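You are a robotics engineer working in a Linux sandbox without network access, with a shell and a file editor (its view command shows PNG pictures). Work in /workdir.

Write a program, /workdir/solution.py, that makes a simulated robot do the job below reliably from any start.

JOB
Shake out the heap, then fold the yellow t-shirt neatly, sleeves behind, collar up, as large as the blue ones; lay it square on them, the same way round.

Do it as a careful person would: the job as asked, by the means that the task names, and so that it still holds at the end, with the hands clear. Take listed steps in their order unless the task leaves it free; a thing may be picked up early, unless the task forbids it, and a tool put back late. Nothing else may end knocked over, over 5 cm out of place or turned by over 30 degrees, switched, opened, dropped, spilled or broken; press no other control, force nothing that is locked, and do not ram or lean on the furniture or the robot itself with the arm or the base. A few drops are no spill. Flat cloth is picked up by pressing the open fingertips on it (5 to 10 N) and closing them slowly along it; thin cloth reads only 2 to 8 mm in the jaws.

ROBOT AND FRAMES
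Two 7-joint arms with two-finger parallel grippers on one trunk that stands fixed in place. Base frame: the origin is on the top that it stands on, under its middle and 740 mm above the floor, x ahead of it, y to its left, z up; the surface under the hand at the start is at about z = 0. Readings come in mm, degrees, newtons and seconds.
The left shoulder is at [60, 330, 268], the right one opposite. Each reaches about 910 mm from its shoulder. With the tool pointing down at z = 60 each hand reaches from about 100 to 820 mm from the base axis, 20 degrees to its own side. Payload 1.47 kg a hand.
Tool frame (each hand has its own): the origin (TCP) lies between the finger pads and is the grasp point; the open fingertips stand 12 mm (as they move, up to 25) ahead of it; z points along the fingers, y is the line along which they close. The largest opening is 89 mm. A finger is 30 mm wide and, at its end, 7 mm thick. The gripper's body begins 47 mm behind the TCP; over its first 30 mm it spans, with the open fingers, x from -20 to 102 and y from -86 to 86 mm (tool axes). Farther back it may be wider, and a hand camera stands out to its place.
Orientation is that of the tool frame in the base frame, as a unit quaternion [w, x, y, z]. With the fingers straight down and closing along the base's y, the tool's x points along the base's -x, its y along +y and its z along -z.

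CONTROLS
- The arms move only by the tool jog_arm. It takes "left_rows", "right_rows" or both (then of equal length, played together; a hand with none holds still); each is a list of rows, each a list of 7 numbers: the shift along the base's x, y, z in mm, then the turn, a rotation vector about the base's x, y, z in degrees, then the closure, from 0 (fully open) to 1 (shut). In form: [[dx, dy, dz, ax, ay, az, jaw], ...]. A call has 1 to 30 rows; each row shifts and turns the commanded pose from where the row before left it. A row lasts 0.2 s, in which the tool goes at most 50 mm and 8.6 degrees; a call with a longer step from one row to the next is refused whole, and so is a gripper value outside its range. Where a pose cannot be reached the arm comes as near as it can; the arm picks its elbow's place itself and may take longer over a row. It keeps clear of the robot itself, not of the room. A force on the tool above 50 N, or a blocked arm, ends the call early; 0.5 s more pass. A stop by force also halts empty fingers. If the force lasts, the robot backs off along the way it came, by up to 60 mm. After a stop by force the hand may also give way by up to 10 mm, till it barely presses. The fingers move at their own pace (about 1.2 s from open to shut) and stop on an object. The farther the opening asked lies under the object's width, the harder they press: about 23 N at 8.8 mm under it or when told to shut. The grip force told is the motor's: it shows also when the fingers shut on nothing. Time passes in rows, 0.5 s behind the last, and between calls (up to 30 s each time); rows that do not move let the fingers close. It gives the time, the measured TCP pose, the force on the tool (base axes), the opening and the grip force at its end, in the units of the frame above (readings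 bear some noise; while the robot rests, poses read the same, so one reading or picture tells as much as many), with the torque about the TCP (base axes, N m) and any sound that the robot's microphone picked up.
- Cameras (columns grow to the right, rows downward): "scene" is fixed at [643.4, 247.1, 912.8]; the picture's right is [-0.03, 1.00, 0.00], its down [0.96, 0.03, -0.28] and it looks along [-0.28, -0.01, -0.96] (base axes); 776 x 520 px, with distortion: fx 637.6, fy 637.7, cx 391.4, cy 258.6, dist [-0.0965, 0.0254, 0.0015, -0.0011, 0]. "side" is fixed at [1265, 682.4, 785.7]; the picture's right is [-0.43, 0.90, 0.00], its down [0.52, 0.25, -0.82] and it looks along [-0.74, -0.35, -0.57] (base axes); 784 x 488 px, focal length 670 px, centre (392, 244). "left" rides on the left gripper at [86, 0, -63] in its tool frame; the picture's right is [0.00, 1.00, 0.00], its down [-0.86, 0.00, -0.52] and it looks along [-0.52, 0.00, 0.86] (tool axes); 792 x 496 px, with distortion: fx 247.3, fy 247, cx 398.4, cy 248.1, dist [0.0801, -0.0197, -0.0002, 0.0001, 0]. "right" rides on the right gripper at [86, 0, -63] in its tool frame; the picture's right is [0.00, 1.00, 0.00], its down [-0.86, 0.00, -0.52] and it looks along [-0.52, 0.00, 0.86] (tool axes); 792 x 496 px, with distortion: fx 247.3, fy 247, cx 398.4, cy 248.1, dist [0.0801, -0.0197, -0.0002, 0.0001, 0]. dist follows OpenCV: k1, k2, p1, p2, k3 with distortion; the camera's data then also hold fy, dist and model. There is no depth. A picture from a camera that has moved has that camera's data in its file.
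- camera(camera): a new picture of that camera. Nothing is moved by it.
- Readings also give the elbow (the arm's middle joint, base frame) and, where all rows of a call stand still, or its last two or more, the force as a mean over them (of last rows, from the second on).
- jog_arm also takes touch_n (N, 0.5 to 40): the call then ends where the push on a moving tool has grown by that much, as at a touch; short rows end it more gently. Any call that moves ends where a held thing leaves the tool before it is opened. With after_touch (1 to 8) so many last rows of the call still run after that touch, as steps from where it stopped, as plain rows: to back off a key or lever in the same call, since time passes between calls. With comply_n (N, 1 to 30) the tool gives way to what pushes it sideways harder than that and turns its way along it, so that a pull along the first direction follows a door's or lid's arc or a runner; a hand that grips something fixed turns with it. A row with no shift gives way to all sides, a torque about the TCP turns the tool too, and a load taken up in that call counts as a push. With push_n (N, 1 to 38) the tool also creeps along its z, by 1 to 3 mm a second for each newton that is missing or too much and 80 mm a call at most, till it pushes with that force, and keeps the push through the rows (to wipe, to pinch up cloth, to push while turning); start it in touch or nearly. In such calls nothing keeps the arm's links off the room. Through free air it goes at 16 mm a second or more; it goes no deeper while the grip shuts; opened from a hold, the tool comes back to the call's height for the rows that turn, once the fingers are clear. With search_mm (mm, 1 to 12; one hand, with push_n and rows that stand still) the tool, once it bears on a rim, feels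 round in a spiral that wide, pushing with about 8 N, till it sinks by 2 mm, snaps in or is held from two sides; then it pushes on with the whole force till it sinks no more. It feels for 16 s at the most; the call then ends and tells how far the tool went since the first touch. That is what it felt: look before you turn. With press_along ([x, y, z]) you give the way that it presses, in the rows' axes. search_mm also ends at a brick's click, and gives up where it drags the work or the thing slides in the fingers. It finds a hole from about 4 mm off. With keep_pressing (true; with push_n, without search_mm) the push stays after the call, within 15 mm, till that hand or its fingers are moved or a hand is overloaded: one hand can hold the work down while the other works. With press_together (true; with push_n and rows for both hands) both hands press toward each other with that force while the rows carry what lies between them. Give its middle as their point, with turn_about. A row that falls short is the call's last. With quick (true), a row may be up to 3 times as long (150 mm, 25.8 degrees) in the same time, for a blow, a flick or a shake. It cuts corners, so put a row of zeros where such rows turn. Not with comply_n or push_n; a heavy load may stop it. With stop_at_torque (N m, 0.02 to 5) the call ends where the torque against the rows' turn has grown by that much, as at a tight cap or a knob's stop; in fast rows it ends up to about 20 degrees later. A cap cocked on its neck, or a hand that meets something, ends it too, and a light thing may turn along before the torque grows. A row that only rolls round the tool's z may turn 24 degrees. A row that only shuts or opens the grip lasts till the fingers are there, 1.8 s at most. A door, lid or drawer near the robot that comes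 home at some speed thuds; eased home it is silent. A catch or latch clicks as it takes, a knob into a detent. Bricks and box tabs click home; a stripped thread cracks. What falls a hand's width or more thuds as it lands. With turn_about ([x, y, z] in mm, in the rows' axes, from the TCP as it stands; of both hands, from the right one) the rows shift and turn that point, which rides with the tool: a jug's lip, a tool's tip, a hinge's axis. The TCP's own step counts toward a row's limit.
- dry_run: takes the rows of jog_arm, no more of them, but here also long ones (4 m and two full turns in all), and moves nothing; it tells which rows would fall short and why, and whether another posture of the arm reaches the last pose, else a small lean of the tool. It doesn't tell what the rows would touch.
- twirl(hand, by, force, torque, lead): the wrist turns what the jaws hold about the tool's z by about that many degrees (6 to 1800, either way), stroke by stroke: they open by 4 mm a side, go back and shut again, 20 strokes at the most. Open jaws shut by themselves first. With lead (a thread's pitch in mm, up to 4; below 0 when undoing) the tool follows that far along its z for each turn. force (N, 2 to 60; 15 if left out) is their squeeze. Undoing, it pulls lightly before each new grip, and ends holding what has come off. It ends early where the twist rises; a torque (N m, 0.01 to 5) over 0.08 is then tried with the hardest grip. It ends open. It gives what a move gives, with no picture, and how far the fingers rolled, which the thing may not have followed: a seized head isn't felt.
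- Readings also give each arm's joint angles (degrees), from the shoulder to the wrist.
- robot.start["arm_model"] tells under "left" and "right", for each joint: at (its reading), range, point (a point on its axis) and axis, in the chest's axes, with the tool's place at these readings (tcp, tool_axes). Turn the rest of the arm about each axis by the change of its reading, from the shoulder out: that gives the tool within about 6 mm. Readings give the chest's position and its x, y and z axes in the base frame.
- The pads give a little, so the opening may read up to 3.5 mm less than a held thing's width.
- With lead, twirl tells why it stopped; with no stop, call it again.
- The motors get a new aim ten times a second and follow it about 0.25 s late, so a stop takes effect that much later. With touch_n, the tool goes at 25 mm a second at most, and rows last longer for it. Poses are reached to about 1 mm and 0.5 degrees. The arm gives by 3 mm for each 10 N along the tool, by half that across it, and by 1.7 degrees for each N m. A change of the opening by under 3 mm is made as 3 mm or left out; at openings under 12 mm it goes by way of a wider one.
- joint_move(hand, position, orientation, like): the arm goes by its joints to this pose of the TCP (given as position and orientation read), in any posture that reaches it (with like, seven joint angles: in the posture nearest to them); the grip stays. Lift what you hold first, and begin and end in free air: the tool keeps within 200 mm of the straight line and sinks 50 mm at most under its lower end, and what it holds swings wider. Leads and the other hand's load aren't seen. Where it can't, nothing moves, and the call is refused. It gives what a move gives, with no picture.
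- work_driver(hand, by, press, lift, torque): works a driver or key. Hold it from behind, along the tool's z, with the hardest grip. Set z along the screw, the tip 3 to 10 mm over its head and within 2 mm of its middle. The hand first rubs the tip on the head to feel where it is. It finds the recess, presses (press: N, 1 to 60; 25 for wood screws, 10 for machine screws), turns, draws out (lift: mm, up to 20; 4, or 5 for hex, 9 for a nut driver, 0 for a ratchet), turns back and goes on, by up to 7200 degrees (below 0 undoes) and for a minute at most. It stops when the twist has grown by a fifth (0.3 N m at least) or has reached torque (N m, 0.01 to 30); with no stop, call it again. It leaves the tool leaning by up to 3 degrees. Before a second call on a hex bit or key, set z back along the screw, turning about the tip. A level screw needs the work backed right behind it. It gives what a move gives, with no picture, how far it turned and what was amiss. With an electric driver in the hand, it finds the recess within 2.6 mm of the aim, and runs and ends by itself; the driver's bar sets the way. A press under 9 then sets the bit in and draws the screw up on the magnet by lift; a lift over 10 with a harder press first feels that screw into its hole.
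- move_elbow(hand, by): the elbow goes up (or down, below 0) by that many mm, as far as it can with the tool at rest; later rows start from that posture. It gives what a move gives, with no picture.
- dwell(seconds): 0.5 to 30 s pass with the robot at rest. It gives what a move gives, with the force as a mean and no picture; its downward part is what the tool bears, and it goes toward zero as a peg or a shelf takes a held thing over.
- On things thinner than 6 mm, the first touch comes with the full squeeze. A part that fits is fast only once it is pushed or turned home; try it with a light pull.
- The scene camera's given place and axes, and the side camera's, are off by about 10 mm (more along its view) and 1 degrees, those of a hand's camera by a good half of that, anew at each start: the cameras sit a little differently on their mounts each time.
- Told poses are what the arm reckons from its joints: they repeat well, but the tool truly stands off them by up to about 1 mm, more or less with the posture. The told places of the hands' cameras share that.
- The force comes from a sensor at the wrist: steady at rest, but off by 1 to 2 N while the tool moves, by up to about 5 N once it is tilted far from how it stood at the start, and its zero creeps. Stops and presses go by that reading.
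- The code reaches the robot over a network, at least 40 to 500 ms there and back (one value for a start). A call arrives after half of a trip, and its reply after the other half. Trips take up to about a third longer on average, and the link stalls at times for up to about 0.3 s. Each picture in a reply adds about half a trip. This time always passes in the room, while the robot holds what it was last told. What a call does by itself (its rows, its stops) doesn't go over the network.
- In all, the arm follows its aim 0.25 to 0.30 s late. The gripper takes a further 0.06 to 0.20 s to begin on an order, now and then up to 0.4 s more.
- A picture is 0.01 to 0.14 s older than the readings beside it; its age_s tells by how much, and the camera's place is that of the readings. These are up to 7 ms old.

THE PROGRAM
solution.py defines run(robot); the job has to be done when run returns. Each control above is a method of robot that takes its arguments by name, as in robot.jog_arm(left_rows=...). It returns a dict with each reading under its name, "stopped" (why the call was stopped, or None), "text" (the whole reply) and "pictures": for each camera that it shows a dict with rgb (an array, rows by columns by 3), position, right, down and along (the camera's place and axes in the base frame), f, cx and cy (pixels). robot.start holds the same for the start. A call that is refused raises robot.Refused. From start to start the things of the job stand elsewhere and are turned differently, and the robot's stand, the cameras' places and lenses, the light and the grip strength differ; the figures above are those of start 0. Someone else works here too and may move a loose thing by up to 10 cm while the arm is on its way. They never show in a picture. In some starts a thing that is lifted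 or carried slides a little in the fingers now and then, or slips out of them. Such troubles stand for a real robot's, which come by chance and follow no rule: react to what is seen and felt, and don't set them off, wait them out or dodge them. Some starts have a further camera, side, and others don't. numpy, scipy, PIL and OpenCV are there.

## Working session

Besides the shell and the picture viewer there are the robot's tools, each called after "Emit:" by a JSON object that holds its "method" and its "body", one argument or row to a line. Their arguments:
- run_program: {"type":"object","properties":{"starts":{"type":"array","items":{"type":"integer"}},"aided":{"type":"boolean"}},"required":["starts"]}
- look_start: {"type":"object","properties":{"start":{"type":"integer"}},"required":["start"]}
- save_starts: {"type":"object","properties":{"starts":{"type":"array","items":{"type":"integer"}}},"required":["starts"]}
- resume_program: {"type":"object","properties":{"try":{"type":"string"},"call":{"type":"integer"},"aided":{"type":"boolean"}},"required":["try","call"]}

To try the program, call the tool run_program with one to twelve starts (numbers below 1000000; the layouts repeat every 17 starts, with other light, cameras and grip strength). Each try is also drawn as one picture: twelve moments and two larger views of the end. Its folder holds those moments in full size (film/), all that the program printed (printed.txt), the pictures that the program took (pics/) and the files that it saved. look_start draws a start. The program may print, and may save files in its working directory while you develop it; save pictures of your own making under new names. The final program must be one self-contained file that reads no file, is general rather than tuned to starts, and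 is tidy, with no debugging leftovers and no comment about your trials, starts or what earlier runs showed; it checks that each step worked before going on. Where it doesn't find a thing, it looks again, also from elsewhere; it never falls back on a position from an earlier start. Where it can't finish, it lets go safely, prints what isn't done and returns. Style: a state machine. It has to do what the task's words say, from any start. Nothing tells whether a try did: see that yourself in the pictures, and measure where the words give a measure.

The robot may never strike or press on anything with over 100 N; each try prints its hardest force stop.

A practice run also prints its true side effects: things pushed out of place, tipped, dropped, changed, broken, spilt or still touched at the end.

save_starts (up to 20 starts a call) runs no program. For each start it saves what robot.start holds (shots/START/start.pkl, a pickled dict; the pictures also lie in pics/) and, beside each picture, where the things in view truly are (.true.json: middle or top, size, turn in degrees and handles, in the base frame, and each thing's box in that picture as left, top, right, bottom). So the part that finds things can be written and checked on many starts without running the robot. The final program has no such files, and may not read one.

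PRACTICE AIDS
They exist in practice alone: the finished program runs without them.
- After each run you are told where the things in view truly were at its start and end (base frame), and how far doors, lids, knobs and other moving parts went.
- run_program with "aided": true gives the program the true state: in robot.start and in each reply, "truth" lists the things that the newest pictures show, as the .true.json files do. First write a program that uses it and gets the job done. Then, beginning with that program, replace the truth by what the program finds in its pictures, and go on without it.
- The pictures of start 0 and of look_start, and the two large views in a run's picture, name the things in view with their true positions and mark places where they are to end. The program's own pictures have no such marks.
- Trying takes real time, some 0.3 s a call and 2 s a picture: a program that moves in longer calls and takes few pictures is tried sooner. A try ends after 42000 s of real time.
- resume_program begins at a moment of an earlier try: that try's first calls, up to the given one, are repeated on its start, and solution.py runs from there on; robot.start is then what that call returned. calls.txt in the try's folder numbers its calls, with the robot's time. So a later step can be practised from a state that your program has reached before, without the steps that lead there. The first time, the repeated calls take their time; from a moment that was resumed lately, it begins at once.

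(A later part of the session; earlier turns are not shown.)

```bash
cd /workdir; cat src/f_plans.py
```

```text
# ---------------------------------------------------------------- planning the folds

FOLD_OPENING, FOLD_MARGIN = 32.0, 6.0   # the jaws' opening at an edge, and how far inside it the outer finger is set
INSET = FOLD_OPENING + FOLD_MARGIN
FLAP_ROLL = 4.0       # a fold comes out this much short of the line that the cloth is mirrored about
STROKE = 32.0         # how far the fingers stroke on after letting go
HEM_GRIP, SLEEVE_GRIP = 32.0, 333.0     # how far up from the hem a side is taken
SHOULDER_GRIP = 76.0  # how far from the middle the shoulders are taken for the last fold
FOLD_LEANS = (0, 0, 6, 14, 22, 26, 26, 10)


def fold_keys(grip, target, yaw, base):
    """Pinch, carry over to the target with the fingers leaning back toward the fold, stroke on and leave.
    The arc is as low as lets the cloth peel off the table without dragging."""
    way = target - grip.held
    ahead, radius = unit(way * [1, 1, 0]), max(norm(way[:2]) / 2, 28)
    arc = [grip.held + share * way + height * radius * UP
           for share, height in ((0.12, 0.35), (0.3, 0.68), (0.5, 0.8), (0.7, 0.68), (0.88, 0.35), (1, 0))]
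    beyond = target + STROKE * ahead
    keys = grip.keys(yaw, base)
    for place, lean in zip(arc + [beyond + 3 * UP, beyond + HOVER * UP], FOLD_LEANS):
        forced = easy_lean(place - base)
        keys.append(Key(place, yaw, 6 + lean + forced + 0.15 * place[2], 28 + forced, 15, -lean * max(1 - forced / 25, 0) * ahead))
    return keys


def side_fold(frame, side, line, edges=((HEM[0], HEM_GRIP), (SLEEVE_TIP[0] - 14, SLEEVE_GRIP))):
    """Held points and targets for folding a side in along a line, taking it at these points of its edge."""
    held = np.array(edges, float)
    held[:, 0] -= np.clip(held[:, 0] - line - 2, 24, INSET)
    targets = np.c_[np.minimum(2 * (line + FLAP_ROLL) - held[:, 0], line - 22), held[:, 1]]
    return frame.at(held * [side, 1]) + 7 * UP, frame.at(targets * [side, 1]) + 17 * UP


def half_fold(frame, length, shoulders=(462, 462)):
    """Held points and targets for bringing the shoulders over onto the hem, or beyond it to get this length."""
    held = np.c_[[SHOULDER_GRIP, -SHOULDER_GRIP], np.subtract(shoulders, INSET)]
    top = np.mean(shoulders) + 11
    targets = np.c_[held[:, 0], top - held[:, 1] - max(2 * length - top, 0)]
    return frame.at(held) + 11 * UP, frame.at(targets) + 27 * UP


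def fold_cost(handler, held, targets):
    """How hard a two-handed move is: with the left hand at the first point, and with it at the second."""
    a, b = (np.stack([held[..., k, :], (held + targets)[..., k, :] / 2, targets[..., k, :]], -2) for k in (0, 1))
    return np.array([handler.pair_cost(a, b), handler.pair_cost(b, a)])


# ---------------------------------------------------------------- planning the way of the folded shirt to the pile

DRAW_OPENING = 42.0
DRAW_INSET, CORNER_INSET = DRAW_OPENING + 7, DRAW_OPENING + 25
PACKET_HEIGHT = 16.0
TRAIL = 185.0         # a folded shirt drawn by a corner follows like a trailer of this length
STAGE_COST = 8.0


def draw_keys(room, grip, track, yaw, base):
    """Pinch, draw the cloth along a track of places and headings, low but clear of the pile, and set it down."""
    places, angles = track
    turned = yaw + angles - angles[0]
    ahead = np.minimum(room.pile.outside(places), room.pile.outside(places + 50 * heading(angles)))
    heights = np.interp(ahead, [25, 110], [room.pile.height, 0]) + PACKET_HEIGHT + 14
    end = at_height(places[-1], room.ground(places[-1]) + PACKET_HEIGHT + 5)
    beyond = end + 0.6 * STROKE * heading(angles[-1])
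    path = [*np.c_[places[:, :2], heights], end, beyond + 12 * UP, beyond + HOVER * UP]
    return grip.keys(yaw, base) + [Key(place, turn, 18 + easy_lean(place - base), 30 + easy_lean(place - base), 18)
                                   for place, turn in zip(path, np.r_[turned, [turned[-1]] * 3])]


class Carrier:
    """Two hands on one edge drag the folded shirt exactly. Where they cannot, one hand tows it by a corner first."""

    def __init__(self, handler, size):
        self.handler, self.room, self.size = handler, handler.room, size
        pile = self.room.pile
        line = np.arange(-260, 261, 20.0)
        side, up, turn = (part.ravel() for part in np.meshgrid(line, line, np.arange(-56, 57, 8.0)))
        near = Box(pile.at(np.c_[side, up]), pile.angle + turn, size)
        costs = np.minimum(self.drag_costs(near, pile, 30).min(0) + self.hardship(near), 18 + (self.misfit(near) / 4) ** 2)
        self.tows = [Tow(self, hand, corner, near[costs < 25], costs[costs < 25]) for hand in HANDS for corner in CORNERS]

    def hardship(self, shirts):
        """Corners may brush the robot's feet, but the shirt must stay on the table."""
        brush = sum((np.maximum(radius + 10 - shirts.outside(post), 0) / 48) ** 4 for post, radius in self.handler.posts)
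        return brush + (np.maximum(-self.room.on_table(shirts.corners()), 0).max(-1) / 30) ** 2

    @staticmethod
    def edge_grips(size, edge):
        """The two held points on an edge, which lies so many degrees round from the collar."""
        out, along = heading(edge + 90)[:2], heading(edge)[:2]
        return out * (np.abs(out) @ size / 2 - DRAW_INSET) + np.outer([1, -1], along) * (np.abs(along) @ size / 2 - 28)

    def drag_costs(self, shirts, goals, doubt=0.0):
        """How hard it is to drag shirts to goals by each edge. Cloth can only be pulled: both hands must go ahead,
        even if the shirt lies off by the doubt."""
        turn, chord = wrap(goals.angle - shirts.angle), goals.origin - shirts.origin
        stages = [shirts.toward(goals, share) for share in (0, 0.33, 0.67, 1)]
        costs = np.full((4, len(turn)), 60.0)
        for cost, edge in zip(costs, (0, 90, 180, 270)):
            held = self.edge_grips(shirts.size, edge)
            aside, ahead = Frame(0 * UP, shirts.angle + turn / 2 + edge).local(chord).T
            pushed = (np.maximum(np.abs(aside) + 0.6 * doubt - 0.75 * ahead, 0)
                      + np.maximum(np.radians(np.abs(turn)) * norm(held[0] - held[1]) / 2 + doubt - ahead, 0))
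            rough = (pushed / 6) ** 2 + 4 * (aside / np.maximum(ahead, 30)) ** 2 + (turn / 45) ** 2 + norm(chord) / 200
            near = rough < 40
            places = np.stack([stage[near].at(held) for stage in stages], 1)
            step = self.room.pile.outside(places[:, 0] + DRAW_OPENING / 2 * heading(stages[0].angle[near] + edge)[:, None])
            uneven = (np.maximum(np.minimum(step + 24 + doubt / 3, 48 + doubt / 3 - step), 0) / 9) ** 2
            a, b = np.moveaxis(places + (self.room.ground(places)[..., None] + PACKET_HEIGHT) * UP, 2, 0)
            reach = np.minimum(self.handler.pair_cost(a, b), self.handler.pair_cost(b, a))
            cost[near] = (rough[near] + np.minimum(uneven, 14).max(1) + reach + 1.5 * (edge != 180)
                          + sum(self.hardship(stage[near]) for stage in stages[1:]))
        return costs

    def cost(self, shirts):
        """How hard it is to bring shirts that lie about so onto the pile."""
        tows = np.min([tow.cost(shirts) for tow in self.tows], 0)
        return np.minimum(self.drag_costs(shirts, self.room.pile, 20).min(0), tows + STAGE_COST)

    def misfit(self, shirts):
        """How far the worst edge of each shirt lies from the pile's."""
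        corners = self.room.pile.local(shirts.corners())
        return np.maximum(np.abs(corners.max(-2) - self.size / 2), np.abs(corners.min(-2) + self.size / 2)).max(-1)

    def moves(self, shirt):
        """Moves toward the pile, the best first: the cost of all that remains, where the shirt ends, the hands' jobs."""
        rng, pile, count = self.handler.rng, self.room.pile, 3000
        spread = rng.uniform(0, 1, (count, 1)) ** 2 * rng.normal(size=(count, 3))
        goals = Box(np.r_[pile.origin + 16 * spread, shirt.origin + rng.normal(size=(count, 3)) * 130],
                    np.r_[pile.angle + 4 * spread[:, 2], shirt.angle + rng.normal(size=count) * 35], shirt.size)
        later = np.minimum((self.misfit(goals) / 4) ** 2, STAGE_COST + self.cost(goals) + self.hardship(goals))
        moves = []
        for edge, costs in zip((0, 90, 180, 270), self.drag_costs(shirt, goals) + later):
            for index in np.argsort(costs)[[0, 6]]:
                stages = shirt.toward(goals[index], np.linspace(0, 1, 3 + int(norm(goals.origin[index] - shirt.origin) / 90)))
                tracks = np.moveaxis(stages.at(self.edge_grips(shirt.size, edge)), 1, 0)
                jobs = [self.job(places, stages.angle + edge) for places in tracks]
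                moves.append((costs[index], goals[index], [option for _, option in self.handler.hands_for(jobs)]))
        for tow in self.tows:
            cost, goal, places, angles = tow.way(shirt)
            if len(places) > 1:
                moves.append((cost + STAGE_COST, goal, [{tow.hand: self.job(places, angles)}]))
        return sorted(moves, key=lambda move: move[0])

    def job(self, places, angles):
        held = at_height(places[0], self.room.ground(places[0]) + PACKET_HEIGHT)
        return Grip(held, heading(angles[0]), DRAW_OPENING), (places, angles)


class Tow:
    """The ways in which one hand can draw the folded shirt by one corner, grown backward from where it may end."""
    STEP, CELL, SECTOR = 35.0, 28.0, 8.0
    BENDS = np.array([0, 1 / 600, -1 / 600, 1 / 300, -1 / 300, 1 / 190, -1 / 190])

    def __init__(self, carrier, hand, corner, ends, end_costs):
        self.hand, self.corner, self.size = hand, corner, carrier.size
        self.behind = TRAIL + CORNER_INSET - norm(self.size / 2)   # from the shirt's middle back to the trailer's tail
        self.skew = bearing(corner * self.size) - 90
        self.costs = np.full((80, 80, int(360 / self.SECTOR)), 50.0)
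        reach = carrier.handler.reach[hand]
        (tail, angle), cost, parent = self.tail(ends), end_costs + 3.0 * (corner[1] > 0), np.full(len(end_costs), -1)
        layers, first = [], 0
        while True:
            cost = cost + (reach.cost(tail + TRAIL * heading(angle) + 50 * UP) / 9) ** 2
            cells = np.ravel_multi_index(self.cells(tail, angle), self.costs.shape)
            order = np.argsort(cost)
            keep = order[np.unique(cells[order], return_index=True)[1]]
            keep = keep[cost[keep] < self.costs.flat[cells[keep]] - 0.3]
            self.costs.flat[cells[keep]] = cost[keep]
            layers.append((tail[keep], angle[keep], cost[keep], parent[keep]))
            if not len(keep):
                break
            bend, grown = np.tile(self.BENDS, len(keep)), np.repeat(keep, len(self.BENDS))
            turn = np.degrees(bend * self.STEP)
            tail, angle = tail[grown] - self.STEP * heading(angle[grown] - turn / 2), angle[grown] - turn
            cost = cost[grown] + 0.08 + 0.6 * (200 * bend) ** 2 + carrier.hardship(self.shirt(tail, angle))
            parent, first = first + np.repeat(np.arange(len(keep)), len(self.BENDS)), first + len(keep)
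        self.tails, self.angles, self.totals, self.parents = (np.concatenate(part) for part in zip(*layers))
        self.costs = ndi.minimum_filter(self.costs, 2, mode="wrap")

    def cells(self, tails, angles):
        x, y = np.clip(tails[:, :2] / self.CELL + 40, 0, 79).astype(int).T
        return x, y, (angles // self.SECTOR).astype(int) % self.costs.shape[2]

    def tail(self, shirts):
        angle = shirts.angle + self.skew
        return shirts.origin - self.behind * heading(angle), angle

    def shirt(self, tails, angles):
        return Box(tails + self.behind * heading(angles), angles - self.skew, self.size)

    def cost(self, shirts):
        return self.costs[self.cells(*self.tail(shirts))]

    def way(self, shirt):
        """The best way from where the shirt lies: its cost, where the shirt ends, the hand's places and headings."""
        if not len(self.totals):
            return np.inf, shirt, [], []
        tail, angle = self.tail(shirt)
        misses = norm(self.tails - tail) ** 2 + norm(self.tails - tail + TRAIL * (heading(self.angles) - heading(angle))) ** 2
        totals = self.totals + misses / 400
        chain = [totals.argmin()]
        while self.parents[chain[-1]] >= 0:
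            chain.append(self.parents[chain[-1]])
        angles = np.degrees(np.unwrap(np.radians(np.r_[angle, self.angles[chain[1:]]])))
        places = self.tails[chain] + TRAIL * heading(angles)
        places[0] = shirt.at(self.corner * shirt.size / 2) - CORNER_INSET * heading(angle)
        for _ in range(2):
            places[1:-1] = (places[:-2] + 2 * places[1:-1] + places[2:]) / 4
        chosen = np.unique(np.r_[0, np.arange(len(chain) - 1, 0, -2)])
        return totals.min(), self.shirt(self.tails[chain[-1]], angles[-1]), places[chosen], angles[chosen]


# ---------------------------------------------------------------- planning where and how the shirt is laid out

class Hold:
    """A way to hold the shirt up: how near it brings it to lying flat, how far apart the hands get at most,
    how far and how wide the cloth hangs, and where on the laid cloth it is likely to be taken next."""

    def __init__(self, worth, span, hang, width, next_grips):
        self.worth, self.span, self.hang, self.width, self.next_grips = worth, span, hang, width, next_grips


# By the parts in the hands: hem corners (H), sleeve tips (S), shoulders (A).
HOLDS = {"HH": Hold(1.0, 322, 450, 340, [(150, 40), (-150, 40)]),
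         "AA": Hold(0.62, 320, 410, 400, [(150, 400), (-150, 400)]),
         "SS": Hold(0.55, 480, 380, 400, [(120, 370), (-120, 370)]),
         "AS": Hold(0.55, 400, 400, 400, [(140, 390), (-140, 390)]),
         "HS": Hold(0.5, 480, 380, 440, [(170, 60), (100, 340)]),
         "AH": Hold(0.42, 470, 380, 440, [(170, 60), (100, 340)])}
ONE_HAND = Hold(0.25, 0, 530, 220, [(0, 40), (0, 480)])


class Spots:
    """Places all over the table for laying the shirt out. The grips end near a spot's origin, the cloth trails up."""

    def __init__(self, handler, carrier):
        self.handler, room, size = handler, handler.room, carrier.size
        u, v, angle = np.meshgrid(np.arange(room.end - TABLE_LENGTH, room.end, 30.0),
                                  np.arange(room.wall - TABLE_DEPTH, room.wall, 30.0), np.arange(0, 360, 12.0))
        frames = Frame(u.reshape(-1, 1) * room.axes[0] + v.reshape(-1, 1) * room.axes[1], angle.ravel())
        usable = handler.free(frames.at([(0, 20), (0, 150), (0, 300)])).min(1) > 30
        self.frames = frames = frames[usable]
        outline = pattern()[::3]
        gaps = handler.free(frames.at(outline), np.maximum(np.abs(outline[:, 0]) - 135, 0))
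        cramped = (np.maximum(25 - gaps, 0) / 14) ** 2 + (np.maximum(25 - handler.free(frames.at(outline)), 0) / 50) ** 2
        roomy = cramped.max(1) < 40
        frames = frames[roomy]
        folds = [side_fold(frames, side, size[0] / 2) for side in (1, -1)] + [half_fold(frames, size[1])]
        folded = Box(frames.at([0, size[1] / 2]), frames.angle + 180, size)
        costs = np.full(u.size, 80.0)
        costs[np.flatnonzero(usable)[roomy]] = np.minimum(
            cramped.max(1)[roomy] + sum(fold_cost(handler, *fold).min(0) for fold in folds) + 0.5 * carrier.cost(folded), 80)
        nearby = ndi.uniform_filter(costs.reshape(u.shape), 3, mode=["nearest", "nearest", "wrap"])
        self.folding = (0.6 * costs + 0.4 * nearby.ravel())[usable]   # how hard the rest of the job is from each spot
        self.folding -= self.folding.min()
        self.astray = norm(self.frames.at([0, 240]) - self.frames[self.folding.argmin()].at([0, 240]))
        self.last_lay = {end: self.layings(dict.fromkeys(HANDS), HOLDS["HH"], lambda side: self.folding + 100 * (side != end))[0][0]
                         for end in (1, -1)}

    def shun(self, frame, cost):
        """Count the spots round this one as harder from now on."""
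        apart = norm(self.frames.origin - frame.origin) ** 2 + (4 * wrap(self.frames.angle - frame.angle)) ** 2
        self.folding = self.folding + cost * np.exp(-apart / 60 ** 2)

    def holding(self, points):
        """How hard it is to take two points of the laid cloth: with the left hand at the first, and at the second."""
        places = self.frames.at(points) + 8 * UP
        return np.array([self.handler.pair_cost(places[:, [k]], places[:, [1 - k]]) for k in (0, 1)])

    def layings(self, grips, hold, liking):
        """Ways to lay out the hanging cloth by drawing it along, the best first: cost, spot and the hands' paths.
        Liking gives more cost for each spot, by the side (1, -1) of it at which the left hand ends."""
        handler, frames, hands = self.handler, self.frames, list(grips)
        length = hold.hang + 55
        footprint = np.stack(np.meshgrid(np.linspace(-0.5, 0.5, 4) * hold.width, np.linspace(0, length - 35, 5)), -1)
        cramped = (np.maximum(30 - handler.free(frames.at(footprint.reshape(-1, 2)), 25), 0) ** 2).mean(1) / 60
        starts = frames.at([(-hold.span / 2, length), (hold.span / 2, length)])
        cramped += (np.maximum(60 - handler.room.from_walls(starts), 0) ** 2).sum(1) / 300
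        shares, options = np.array([1, 0.7, 0.35, 0]), []
        for side in (1, -1)[:len(hands)]:
            base = cramped + liking(side)
            near = np.argsort(base)[:2500]
            spots = frames[near]
            for lift, low in ((0.92, 0), (0.8, 3.5), (0.68, 14)):
                paths, whole = {}, {}
                for hand in hands:
                    offset = side * hold.span / 2 * (1 if hand == "left" else -1)
                    places = spots.at(np.c_[offset + 0 * shares, 25 + shares * length])
                    paths[hand] = places + np.maximum(shares * lift * length, handler.room.ground(places))[..., None] * UP + 10 * UP
                    start = grips[hand].held if grips[hand] else paths[hand][:, -1:]
                    rise = start + np.array([[0.1, 0.1, 0.3], [0.55, 0.55, 0.8]]) * (paths[hand][:, :1] - start)
                    whole[hand] = np.concatenate([rise, paths[hand]], 1)
                if len(hands) == 2:
                    cost = handler.pair_cost(whole["left"], whole["right"])
                else:
                    cost = handler.reach[hands[0]].path_cost(whole[hands[0]])
                cost = cost + base[near] + low
                options += [(cost[i], spots[i], {hand: path[i] for hand, path in paths.items()}) for i in np.argsort(cost)[:80]]
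        chosen, tried = [], []
        for option in sorted(options, key=lambda option: option[0]):
            path = np.concatenate(list(option[2].values()))
            if len(chosen) < 5 and all(norm(path - earlier).max() > 70 for earlier in tried):
                tried.append(path)
                chosen.append(option)
        return chosen

    def lay_keys(self, grips, spot, paths):
        """Pinch, rise in three keys, move apart to the top of the path, come down it, stroke on and leave."""
        middle = np.mean([grip.held for grip in grips.values()], 0)
        top = np.mean([path[0] for path in paths.values()], 0)
        pair, ahead = len(grips) == 2, -spot.up
        turn = 0.0
        if pair:
            turn = (wrap(bearing(paths["left"][0] - paths["right"][0]) - 90)
                    - wrap(bearing(grips["left"].held - grips["right"].held) - 90))
        keys = {}
        for hand, grip in grips.items():
            base, path = self.handler.bases[hand], paths[hand]
            radial = bearing(grip.held - base)
            last_radial = radial + wrap(bearing(path[-1] - base) - radial)
            yaw = grip.yaws(base)[0]
            if pair:
                # The pinched edge, which lies across the jaws, is to end pointing ahead.
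                last_yaw = yaw + turn + wrap(bearing(ahead) - bearing(grip.outward) - turn).clip(-70, 70)
            else:
                last_yaw = last_radial + wrap(2 * (bearing(ahead) + 90 - last_radial)) / 2
            twist = (yaw - radial + last_yaw - last_radial) / 2
            if abs(twist) > 95:
                yaw, last_yaw = yaw - np.copysign(180, twist), last_yaw - np.copysign(180, twist)
            swing = 35 if pair else 70
            rise = []
            for share, height in ((0.1, 0.3), (0.55, 0.8), (1, 1)):
                out = spin(np.radians(share * turn) * UP) @ (grip.held - middle)
                out = unit(out) * max(min(0.94 * norm(out), norm(path[0] - top) - 8), 0)
                rise.append(Key(at_height(middle + share * (top - middle) + out, height * top[2]),
                                yaw + share * (last_yaw - yaw), 85 * height, 40 * height + 35, swing + 15 * (share < 1)))
            forced = easy_lean(path[-1] - base)
            down = [Key(place, last_yaw, roll, pitch, swing)
                    for place, roll, pitch in zip(path, (85, 75, 55, 28), (65, 60, 55, 30 + forced))]
            beyond = path[-1] + STROKE * ahead
            keys[hand] = grip.keys(yaw, base) + rise + down + [Key(beyond + 3 * UP, last_yaw, 28, 30 + forced, swing),
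                                                               Key(beyond + HOVER * UP, last_yaw, 40, 40 + forced, swing)]
        return keys
```

```bash
cd /workdir; cat src/g_eyes.py src/h_holds.py src/i_job.py; head -c 600 src/z_weights.py
```

```text
# ---------------------------------------------------------------- finding the things

PILE_HEIGHT = 41.0
ROUNDING = np.array([5.0, 11.0])    # its rounded edges make the pile look so much smaller than it is
COLLAR_CONTRAST = 0.06


def ring(centre, radius):
    """Points on a disc."""
    return at_height(centre, 0) + heading(137.5 * np.arange(60)) * radius * np.sqrt(np.linspace(0, 1, 60))[:, None]


class Eyes:
    """Finds the shirt and the pile, and looks again from elsewhere where they do not show in full."""

    def __init__(self, handler):
        self.handler, self.room = handler, handler.room
        self.first_sight = None     # the pile and its outline as they were found, and the postures that they were seen from

    def search(self, colour, least, name):
        """Look over the table, part by part, till a patch of this colour shows. Gives points on it."""
        room = self.room
        middle = (room.end - TABLE_LENGTH / 2) * room.axes[0] + (room.wall - TABLE_DEPTH / 2) * room.axes[1]
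        views, looks = [self.handler.view(camera) for camera in ("scene", *HANDS)], 0
        for _ in range(10):
            chart = Chart(middle, 840, views, room, 20, step=4)
            outline = chart.outline(colour, least)
            if outline:
                return outline.points
            cells, unseen = chart.cells[::12, ::12], chart.source[::12, ::12] < 0
            on_table = room.on_table(cells) > 20
            near = norm(cells[on_table][:, None] - cells[on_table]) < 280
            part = near[(near @ ((unseen[on_table] + 0.1) * 0.1 ** looks)).argmax()]
            looks = looks + part
            views = self.handler.survey(cells[on_table][part])[:2] + views[:7]
        raise Unfinished(f"{name} cannot be found")

    def hidden_rim(self, chart, outline):
        beyond = outline.rim - 12 * outline.inward
        return beyond[chart.hidden(beyond) & (self.handler.free(beyond, 500) > 0)]

    def shirt(self, points, height, views=None):
        """The shirt's outline and the views that show it. It is looked for at the points first, or in these views."""
        earlier = []
        for attempt in range(5):
            views = views or self.handler.survey(points)
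            chart = Chart(points.mean(0), 540, views[:2] + earlier + views[2:], self.room, height)
            outline = chart.outline(yellowness, 6000)
            if outline is None:
                points, views = self.search(yellowness, 5000, "the yellow shirt"), None
                continue
            hidden, astray = self.hidden_rim(chart, outline), norm(outline.centre - at_height(points.mean(0), 0)) > 140
            if attempt >= 2 or not (astray or len(hidden) > 4):
                return outline, views[:2] + earlier
            points = np.r_[outline.points[::len(outline.points) // 60], hidden[::len(hidden) // 25 + 1]]
            earlier, views = views[:2] + earlier, None
        raise Trouble("the yellow shirt does not show from near")

    def pile_chart(self, views, centre):
        return Chart(centre, 330, views, self.room, PILE_HEIGHT - 4, draped=False)

    def find_pile(self):
        """Measure the pile. The dark band of its neckline tells which way round it lies."""
        centre, sights = self.search(blueness, 12000, "the pile of blue shirts").mean(0), []
        for _ in range(6):
            views = self.handler.survey(ring(centre, 190))
            chart = self.pile_chart(views, centre)
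            outline = chart.outline(blueness, 12000)
            if outline is None:
                centre = self.search(blueness, 12000, "the pile of blue shirts").mean(0)
                continue
            box = outline.box(views[0].position, PILE_HEIGHT)
            facings = [box.facing(box.angle + turn) for turn in (0, 90, 180, 270)]
            contrasts = np.array([find_collar(views, pile, (0, pile.size[1] / 2), PILE_HEIGHT)[0] for pile in facings])
            doubt = (max(0.04 - np.diff(np.sort(contrasts))[-1], 0) * 100
                     + (chart.at(chart.source, outline.rim - 12 * outline.inward) != 0).mean() * 10
                     + max(0.92 - outline.area / box.size.prod(), 0) * 20 + norm(outline.centre - centre) / 150)
            sights.append((doubt, facings[contrasts.argmax()], outline, self.handler.stance))
            centre = outline.centre
            if doubt < 0.2 + 0.3 * len(sights):
                break
        if not sights:
            raise Trouble("the pile does not show from near")
        self.first_sight = min(sights, key=lambda sight: sight[0])[1:]
        self.room.pile = self.first_sight[0]

    def follow_pile(self):
        """Look at the pile again from where it was first seen; it has moved as its bare edges have. Gives the views."""
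        (first, outline, stance), pile = self.first_sight, self.room.pile
        views = self.handler.views_from(stance)
        chart = self.pile_chart(views[:1], pile.origin)
        blue = ndi.binary_opening(chart.merged(blueness) > 0) & chart.near_table
        covered = (chart.merged(yellowness) > 0) | (chart.source < 0)
        both = ndi.binary_fill_holes(ndi.binary_closing(blue | covered, iterations=3))
        bare = chart.cells[blue & ~ndi.binary_erosion(both) & ~ndi.binary_dilation(covered, iterations=3)][::4]
        if len(bare) > 10:
            fit = fit_pattern(outline, pile.local(bare), [first])
            self.room.pile = Box(pile.at(fit.local(first.origin)), pile.angle + first.angle - fit.angle, pile.size, pile.height)
        return views

    def aim(self, hand, point, outline, height):
        """How far the cloth lies off its outline round a point, as the hand sees it from just above."""
        chart = Chart(point, 85, [self.handler.view(hand)], self.room, height, step=1.5)
        near = (chart.source >= 0) & (np.abs(outline.inside(chart.cells)) < 32)
        cells, signs = chart.cells[near][::2], np.sign(chart.merged(yellowness)[near][::2])
        weights = np.exp(-(norm((cells - point)[:, :2]) / 60) ** 2)
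        line = np.arange(-18, 19, 1.5)
        shifts = np.stack(np.meshgrid(line, line, [0.0]), -1).reshape(-1, 3)
        wrong = np.clip(0.5 - signs * outline.inside(cells - shifts[:, None]) / 4, 0, 1) @ weights / (weights.sum() + 1)
        best = (wrong + norm(shifts) / 1500).argmin()
        if wrong[best] > 0.16:
            raise Trouble("the shirt has been moved")
        return shifts[best]


# ---------------------------------------------------------------- judging how the shirt lies

class Spread:
    """How well the shirt is spread out, by its outline. Its face is 1 with the back up, -1 with the front up
    and 0 where that cannot be told."""

    def __init__(self, outline, views, slack):
        self.frame, self.open, self.flat, self.face = None, False, False, 0
        if outline.area < 120000:
            return
        points = pattern()
        guesses = [Frame(outline.centre - 0.52 * LENGTH * heading(angle), angle) for angle in range(0, 360, 30)]
        self.frame = frame = fit_pattern(outline, points, guesses)
        depths, (out, up) = outline.inside(frame.at(points)), np.abs(points).T
        trunk = (out < 120) | ((up > 55) & (up < 245))
        self.open = np.percentile(np.abs(depths[trunk]), 85) < 25
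        seen = frame.local(outline.rim)
        self.flaws = [np.abs(depths[trunk]).max() / 20,
                      max(-seen[:, 1].min(), seen[:, 1].max() - LENGTH) / 18,
                      (SLEEVE_TIP[0] - min(seen[:, 0].max(), -seen[:, 0].min())) / 55,
                      -depths[up < 60].min() / 45,
                      (170000 - outline.area) / 18000]
        self.flat = max(self.flaws) < slack
        if self.open:
            self.contrast = find_collar(views, frame, (0, LENGTH), 5)[0]
            self.face = -1 if self.contrast > COLLAR_CONTRAST else 1


def side_profile(outline, frame, side):
    """Places up the shirt, and how far out its edge lies at each."""
    ups = np.arange(14, 432, 8.0)
    return ups, np.array([outline.extent(frame.at((0, up)), side * frame.side) for up in ups])


def packet_flaws(outline, views, packet, size, height):
    """What keeps the folded shirt from being neat; each is over 1 where it will not do."""
    contrast, shift = find_collar(views, packet, (0, packet.size[1] / 2), height, 30)
    return {"size": np.abs(packet.size - size).max() / 19,
            "sticking out": packet.outside(outline.rim).max() / 14,
            "corners": -outline.inside(packet.corners()).min() / 40,
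            "collar": max(COLLAR_CONTRAST / 2 / max(contrast, 1e-3), abs(shift[0]) / 27)}


# ---------------------------------------------------------------- choosing where to take up the crumpled shirt

PICK_OPENING, PICK_INSET = 42.0, 24.0
ANOTHER_PICK = 12.0     # the cost of having to take the shirt up once more

ANYWHERE = 0.1          # the worth of a hold at any part that is no corner


def landmarks(outline):
    """For each point of the rim, how likely a hem corner, a sleeve tip and a shoulder lies just inside it.
    A small network that was taught on simulated crumpled shirts passes what each point sees along the rim."""
    weights = iter(np.sinh(np.frombuffer(base64.b85decode("".join(WEIGHTS.split())), np.int8) / 24) / 20)

    def take(rows, columns=40):
        return np.fromiter(weights, float, rows * columns).reshape(rows, columns)

    def layer(values, columns=40):
        return values @ take(values.shape[1], columns) + take(1, columns)

    state = np.maximum(layer(outline.features()), 0)
    for stride in (1, 3, 9, 20, 2, 6):
        taps = [np.roll(state, -stride * step, 0) for step in range(-2, 3)] + [state.mean(0)]
        state = state + np.maximum(layer(sum(tap * gain for tap, gain in zip(taps, take(6)))), 0)
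    return dict(zip("HSA", 1 / (1 + np.exp(-layer(state, 3).T))))


def choices(handler, outline, spread):
    """Holds that are worth trying, the most promising first: worth, hold and grips."""
    room, middles = handler.room, outline.rim + PICK_INSET * outline.inward
    step = room.pile.outside(middles)
    usable = (handler.free(middles, 500) > 25) & ((step > 30) | (step < -25)) & (outline.inside(middles) > 8)
    usable &= np.minimum(*(handler.reach[hand].cost(middles) for hand in HANDS)) < 25

    def grip(held, outward):
        return Grip(at_height(held, room.ground(held) + 8), outward, PICK_OPENING, 30)

    peaks = []
    for part, chances in landmarks(outline).items():
        chances = (chances + norm(outline.rim - outline.centre) / 1e4) * usable * handler.rng.uniform(0.9, 1, len(chances))
        for _ in range(3):
            best = chances.argmax()
            if chances[best]:
                held = middles[best] + PICK_OPENING / 2 * outline.inward[best]
                peaks.append((part, min(chances[best], 1), grip(held, -outline.inward[best])))
            chances = chances * (norm(middles - middles[best]) > 70)
    found = [(ANYWHERE + (ONE_HAND.worth - ANYWHERE) * chance, ONE_HAND, [taken]) for _, chance, taken in peaks]
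    for (part, a, first), (partner, b, second) in itertools.combinations(peaks, 2):
        hold = HOLDS["".join(sorted(part + partner))]
        if 170 < norm(first.middle - second.middle) < hold.span + 40:
            found.append((hold.worth * a * b + 1.8 * ANYWHERE * (a + b - 2 * a * b), hold, [first, second]))
    if spread.open:
        corners = np.array([(HEM[0] - 20, PICK_OPENING + 4), (20 - HEM[0], PICK_OPENING + 4)])
        grips = [grip(held, -spread.frame.up) for held in spread.frame.at(corners)]
        if all(outline.inside(taken.middle) > 10 and handler.free(taken.middle) > 20 for taken in grips):
            found.append((1.05, HOLDS["HH"], grips))
    return sorted(found, key=lambda choice: -choice[0])


def liking(spots, spread, worth, hold, grips):
    """How good each spot is for laying the shirt out from this hold, by the side at which the left hand ends."""
    holding = np.minimum(spots.holding(hold.next_grips), 40)
    if hold is not HOLDS["HH"]:
        return lambda side: 0.7 * holding.min(0) + 0.1 * holding.max(0) + spots.astray / 50
    if not spread.face:
        sure = min(worth, 1)
        return lambda side: sure * spots.folding + (1 - sure) * holding.min(0)
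    # The same face comes up again if the left hand ends on the side that it took.
    needed = spread.face * np.sign(spread.frame.local(grips["left"].held)[0] - spread.frame.local(grips["right"].held)[0])
    # Where that side is hard, the shirt is first laid where the hands can swap corners.
    later = ANOTHER_PICK + spots.last_lay[-needed]
    return lambda side: np.minimum(spots.folding + 100 * (side != needed), later + holding[int(side > 0)])


# ---------------------------------------------------------------- the job

MOST_HANDLINGS, MOST_STEPS = 36, 130
ON_PILE = 14.0          # how far an edge of the folded shirt may end from the pile's


class State(Enum):
    FIND_PILE = "finding the pile of blue shirts"
    INSPECT = "seeing how the yellow shirt lies"
    SHAKE_OUT = "shaking the shirt out"
    FOLD_SIDE = "folding a side in"
    CHECK_SIDES = "checking the folded sides"
    FOLD_HALF = "folding the shirt in half"
    CHECK_PACKET = "checking the folded shirt"
    CARRY = "bringing the folded shirt onto the pile"
    DONE = "done"


# Where the job goes on after a trouble; a state that is not named here is tried again.
AFTER_TROUBLE = {State.SHAKE_OUT: State.INSPECT, State.FOLD_SIDE: State.CHECK_SIDES,
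                 State.FOLD_HALF: State.CHECK_SIDES, State.CARRY: State.CHECK_PACKET}


class Job:
    """The state machine. Each state's method gives the next state; each handling is followed by a look."""

    def __init__(self, robot):
        self.body = Body(robot)
        views = [View(picture) for camera, picture in robot.start["pictures"].items() if camera != "side"]
        self.room = find_room(views, [arm.base for arm in self.body.arms.values()])
        self.handler = Handler(self.body, self.room)
        self.eyes = Eyes(self.handler)
        self.handlings = 0
        self.size = self.planned_for = self.carrier = self.spots = None
        self.expected = self.outline = self.views = self.spread = None      # where the shirt should be; what was seen
        self.holds = []                                                     # the holds that it was shaken out by
        self.frame = self.folds = self.side = self.edges = self.refolds = None
        self.packet, self.drags = None, 0

    def run(self):
        state = State.FIND_PILE
        try:
            for _ in range(MOST_STEPS):
                print(state.value)
                if state is State.DONE:
                    return
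                try:
                    state = getattr(self, state.name.lower())()
                except NoWay as trouble:
                    print(f"  {trouble}")
                    state = State.INSPECT if state is State.SHAKE_OUT else self.start_over()
                except (Trouble, self.body.robot.Refused) as trouble:
                    print(f"  {trouble}")
                    self.handler.let_go_anywhere()
                    state = AFTER_TROUBLE.get(state, state)
            raise Unfinished("too many steps have failed")
        except Unfinished as reason:
            self.handler.let_go_anywhere()
            print(f"Not done: the yellow shirt does not lie folded on the pile. Stopped while {state.value}: {reason}.")

    # ---- what the states share

    def plan_ahead(self):
        """Work out the ways to the pile and the spots for folding, anew if the pile has moved."""
        if self.planned_for is None or norm(self.planned_for.corners() - self.room.pile.corners()).max() > 20:
            self.planned_for = self.room.pile
            self.carrier = Carrier(self.handler, self.size)
            self.spots = Spots(self.handler, self.carrier)

    def see(self, height, views=None):
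        self.outline, self.views = self.eyes.shirt(self.expected, height, views)
        self.expected = self.outline.points

    def take(self, grips, courses, height=None):
        """Go to the grips and pinch them. With the height of the shirt, make sure first that it has not moved."""
        if self.handlings >= MOST_HANDLINGS:
            raise Unfinished(f"the shirt has been handled {MOST_HANDLINGS} times")
        self.handler.approach(courses)
        if height:
            self.eyes.check_unmoved(courses, self.outline, height)
        self.handlings += 1
        self.handler.pinch(grips, courses)

    def move_cloth(self, grips, courses, height, speed):
        """Pinch, carry the cloth along the courses and let it go."""
        self.take(grips, courses, height)
        count = len(next(iter(courses.values())).positions)
        Rows(self.body, courses).along(courses, range(2, count - 2), speed).play()
        self.handler.check_hold(courses)
        self.handler.let_go(courses)

    def plan_fold(self, held, targets, outward, openings=FOLD_OPENING):
        lifts = [self.room.ground(points)[:, None] * UP for points in (held, targets)]
        jobs = [(Grip(point, outward, opening), target)
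                for point, target, opening in zip(held + lifts[0], targets + lifts[1], np.broadcast_to(openings, len(held)))]
        plan = self.handler.plan_any([option for _, option in self.handler.hands_for(jobs)], fold_keys)
        if plan is None:
            raise NoWay("the arms cannot make the fold where the shirt lies")
        return plan

    def plan_carry(self, packet):
        for cost, goal, options in self.carrier.moves(packet)[:6]:
            plan = cost < 55 and self.handler.plan_any(options, lambda *job: draw_keys(self.room, *job))
            if plan:
                return goal, plan
        raise NoWay("the arms cannot bring the folded shirt to the pile from there")

    def start_over(self):
        self.spread = Spread(self.outline, self.views, 0)
        return State.SHAKE_OUT

    # ---- the states

    def find_pile(self):
        self.expected = self.eyes.search(yellowness, 5000, "the yellow shirt")
        self.eyes.find_pile()
        self.size = self.room.pile.size + ROUNDING
        return State.INSPECT

    def inspect(self):
        self.see(4)
        if self.room.pile.outside(self.outline.rim).min() < 110 and self.holds:
            self.eyes.follow_pile()
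        self.plan_ahead()
        self.spread = Spread(self.outline, self.views, 1 + 0.04 * len(self.holds))
        if not (self.holds and self.spread.flat and self.spread.face > 0):
            return State.SHAKE_OUT
        self.frame, self.folds, self.refolds, self.drags = self.spread.frame, {}, 0, 0
        self.eyes.follow_pile()
        self.plan_ahead()
        try:
            self.rehearse()
        except NoWay:
            self.spots.shun(self.frame, 6)
            raise
        return self.next_fold()

    def rehearse(self):
        """Make sure that the rest of the job can be done where the flat shirt lies."""
        frame = self.frame
        if self.handler.free(frame.at(pattern({1: 125, -1: 125}))).min() < -5:
            raise NoWay("the shirt does not lie on the bare table")
        for side in (1, -1):
            self.plan_fold(*side_fold(frame, side, self.size[0] / 2), side * frame.side)
        self.plan_fold(*half_fold(frame, self.size[1]), frame.up)
        self.plan_carry(Box(frame.at([0, self.size[1] / 2]), frame.angle + 180, self.size))

    def shake_out(self):
        grips, hold, spot, courses = self.plan_shake()
        self.take(grips, courses)
        self.holds.append(hold)
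        self.expected = spot.at(ring(0 * UP, 0.6)[:, :2] * (max(hold.width, 480 * (hold.span > 0)), hold.hang) + (0, hold.hang / 2))
        Rows(self.body, courses).by(25 * UP, 130).along(courses, [2], 300).along(courses, [3, 4], 420).play()
        self.handler.check_hold(courses)
        if len(courses) == 2:
            self.handler.stretch(courses, 5)
        (Rows(self.body, courses).along(courses, [5], 240).along(courses, [5.45, 5, 5.45, 5], 600).rest(2)
         .along(courses, [6, 7], 350).along(courses, [8], 300).play())
        self.handler.let_go(courses)
        return State.INSPECT

    def plan_shake(self):
        """The grips, hold, spot and courses that promise to get the shirt flat soonest."""
        plans, found = [], []
        for worth, hold, grips in choices(self.handler, self.outline, self.spread):
            stale = 0 if self.spread.flat else sum(1 for _ in itertools.takewhile(lambda last: last is hold, self.holds[::-1]))
            for cost, jobs in self.handler.hands_for([(grip, None) for grip in grips]):
                found.append((0.4 * cost - 3 * ANOTHER_PICK * worth * 0.8 ** stale, worth, hold, jobs))
        found.sort(key=lambda way: way[0])
        for first in range(0, min(len(found), 24), 6):
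            for cost, worth, hold, jobs in found[first:first + 6]:
                grips = {hand: grip for hand, (grip, _) in jobs.items()}
                layings = self.spots.layings(grips, hold, liking(self.spots, self.spread, worth, hold, grips))
                least = min(self.spots.last_lay.values()) * (hold is HOLDS["HH"])
                plans += [(cost + 0.4 * (lay - least) + rank, grips, hold, spot, paths)
                          for rank, (lay, spot, paths) in enumerate(layings)]
            plans.sort(key=lambda plan: plan[0])
            for _, grips, hold, spot, paths in plans[:14]:
                courses = self.handler.plan(self.spots.lay_keys(grips, spot, paths))
                if courses:
                    return grips, hold, spot, courses
            del plans[:14]
        raise NoWay("the arms cannot take the shirt up")

    def next_fold(self):
        """Choose the next fold from the outline: a side that sticks out, else the one in half."""
        for side in [*self.folds, *(side for side in (1, -1) if side not in self.folds)]:
            ups, outs = side_profile(self.outline, self.frame, side)
            line = self.folds.get(side, self.size[0] - self.folds.get(-side, self.size[0] / 2))
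            edge = np.minimum(np.percentile(outs, 45), line + 20)
            if side in self.folds and np.sort(outs[3:-3])[2] < line - 32:
                return self.start_over()
            if (outs < edge + 16).all():
                self.folds[side] = edge
                continue
            self.refolds += side in self.folds
            if self.refolds > 3:
                return self.start_over()
            solid = ndi.minimum_filter1d(outs, 3)
            spots = [(solid - 0.5 * np.abs(ups - up) - 500 * (np.abs(ups - up) > 105)).argmax() for up in (HEM_GRIP, SLEEVE_GRIP)]
            spots = [spot for spot in spots if solid[spot] > edge + 14] or [outs.argmax()]
            self.side, self.edges, self.folds[side] = side, np.c_[solid[spots], ups[spots]], line
            return State.FOLD_SIDE
        right, left = self.folds[1], self.folds[-1]
        if abs(right + left - self.size[0]) > 21 or abs(right - left) > 46:
            return self.start_over()
        return State.FOLD_HALF

    def fold_side(self):
        held, targets = side_fold(self.frame, self.side, self.folds[self.side], self.edges)
        openings = self.edges[:, 0] - np.abs(self.frame.local(held)[:, 0]) - FOLD_MARGIN
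        self.move_cloth(*self.plan_fold(held, targets, self.side * self.frame.side, openings), 5, 170)
        self.expected = self.frame.at(pattern(self.folds))
        return State.CHECK_SIDES

    def check_sides(self):
        self.see(6)
        moved = Frame(self.outline.centre - 0.52 * LENGTH * self.frame.up, self.frame.angle)
        points = pattern(self.folds)
        self.frame = frame = fit_pattern(self.outline, points[points[:, 0] * self.side < 70], [self.frame, moved])
        ends = frame.at([(out, up) for out in (-54, 0, 54) for up in (0, NAPE[1] + abs(out) / 5)])
        if np.abs(self.outline.inside(ends)).max() > 30:
            return State.INSPECT
        return self.next_fold()

    def fold_half(self):
        frame = Frame(self.frame.at([(self.folds[1] - self.folds[-1]) / 2, 0]), self.frame.angle)
        hem = 200 - np.median([self.outline.extent(frame.at((out, 200)), -frame.up) for out in np.arange(-80, 81, 20)])
        frame = Frame(frame.at([0, hem]), frame.angle)
        shoulders = [200 + self.outline.extent(frame.at((out, 200)), frame.up) for out in (SHOULDER_GRIP, -SHOULDER_GRIP)]
        self.packet = Box(frame.at([0, self.size[1] / 2]), frame.angle + 180, self.size)
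        self.move_cloth(*self.plan_fold(*half_fold(frame, self.size[1], shoulders), frame.up), 8, 200)
        self.expected = ring(self.packet.origin, 190)
        return State.CHECK_PACKET

    def check_packet(self):
        views = self.eyes.follow_pile()
        self.plan_ahead()
        self.see(10, views if norm(self.packet.origin - self.room.pile.origin) < 90 else None)
        if self.outline.area > 1.45 * self.size.prod() and not self.drags:
            return State.CHECK_SIDES
        self.packet = self.outline.box().facing(self.packet.angle)
        height = self.room.ground(self.packet.origin) + PACKET_HEIGHT
        flaws = packet_flaws(self.outline, self.views, self.packet, self.size, height)
        if max(flaws.values()) > 1 + 0.01 * self.handlings or self.drags > 6:
            print(f"  the folded shirt is not neat: {max(flaws, key=flaws.get)}")
            return self.start_over()
        return State.DONE if self.carrier.misfit(self.packet) < ON_PILE + 1.5 * max(self.drags - 1, 0) else State.CARRY

    def carry(self):
        goal, plan = self.plan_carry(self.packet)
        self.drags += 1
        self.move_cloth(*plan, 10, 130)
        self.packet, self.expected = goal, ring(goal.origin, 190)
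        return State.CHECK_PACKET


def run(robot):
    Job(robot).run()


# The weights of the network in landmarks(), a byte each.
WEIGHTS = """
+Vea>wI<{&-vSo(>(BA+5!#;BSwHD5Gt2fy=@19*CI8tVP_a5p0t@Z$+w&A49vaj9*Yf1v<`~-H$o3NJ;SBHr_R8+)3*qhE)&S-49KF)c)*Q>;!Zb-h9?1v`
&c?*aMLH`((;PAM?d{;)BPrb3_ud6DAnfne)&c+<;}h2s;REmJ2ouc-*BAi?_Y&&j%KGEr^YGr}*W2UH$JxiY<jFA280s=T=fNA#(nSi#&nq-8x;Nv}2?5px
_{rAr!8*&%;N<TD?GN<y(;)En?&RG20ru)93*YD<87eN^tnlO59}Lyr*2d!r#WWZEA=V@^AK~*W!O{KQ(n0$Yz6jyi+%?+D)A0Tl)5+*E(Hzy?))(g#z7Wdj
(;X+t5ZloD?inNG7T^ypBpn~wtM2FoHQDdm0M!lz%QOHWEI8*G7!nfUD=RnC&de*+>kTLM6bTuy{59GC><u9<%it{578K3ozc%Lh)h6fS*Wt<X<u4!(@8Ia{
5aQL?uFmH8BHrxe57flR3+d}7=f}`B2-O?ZK@=_E1p
```

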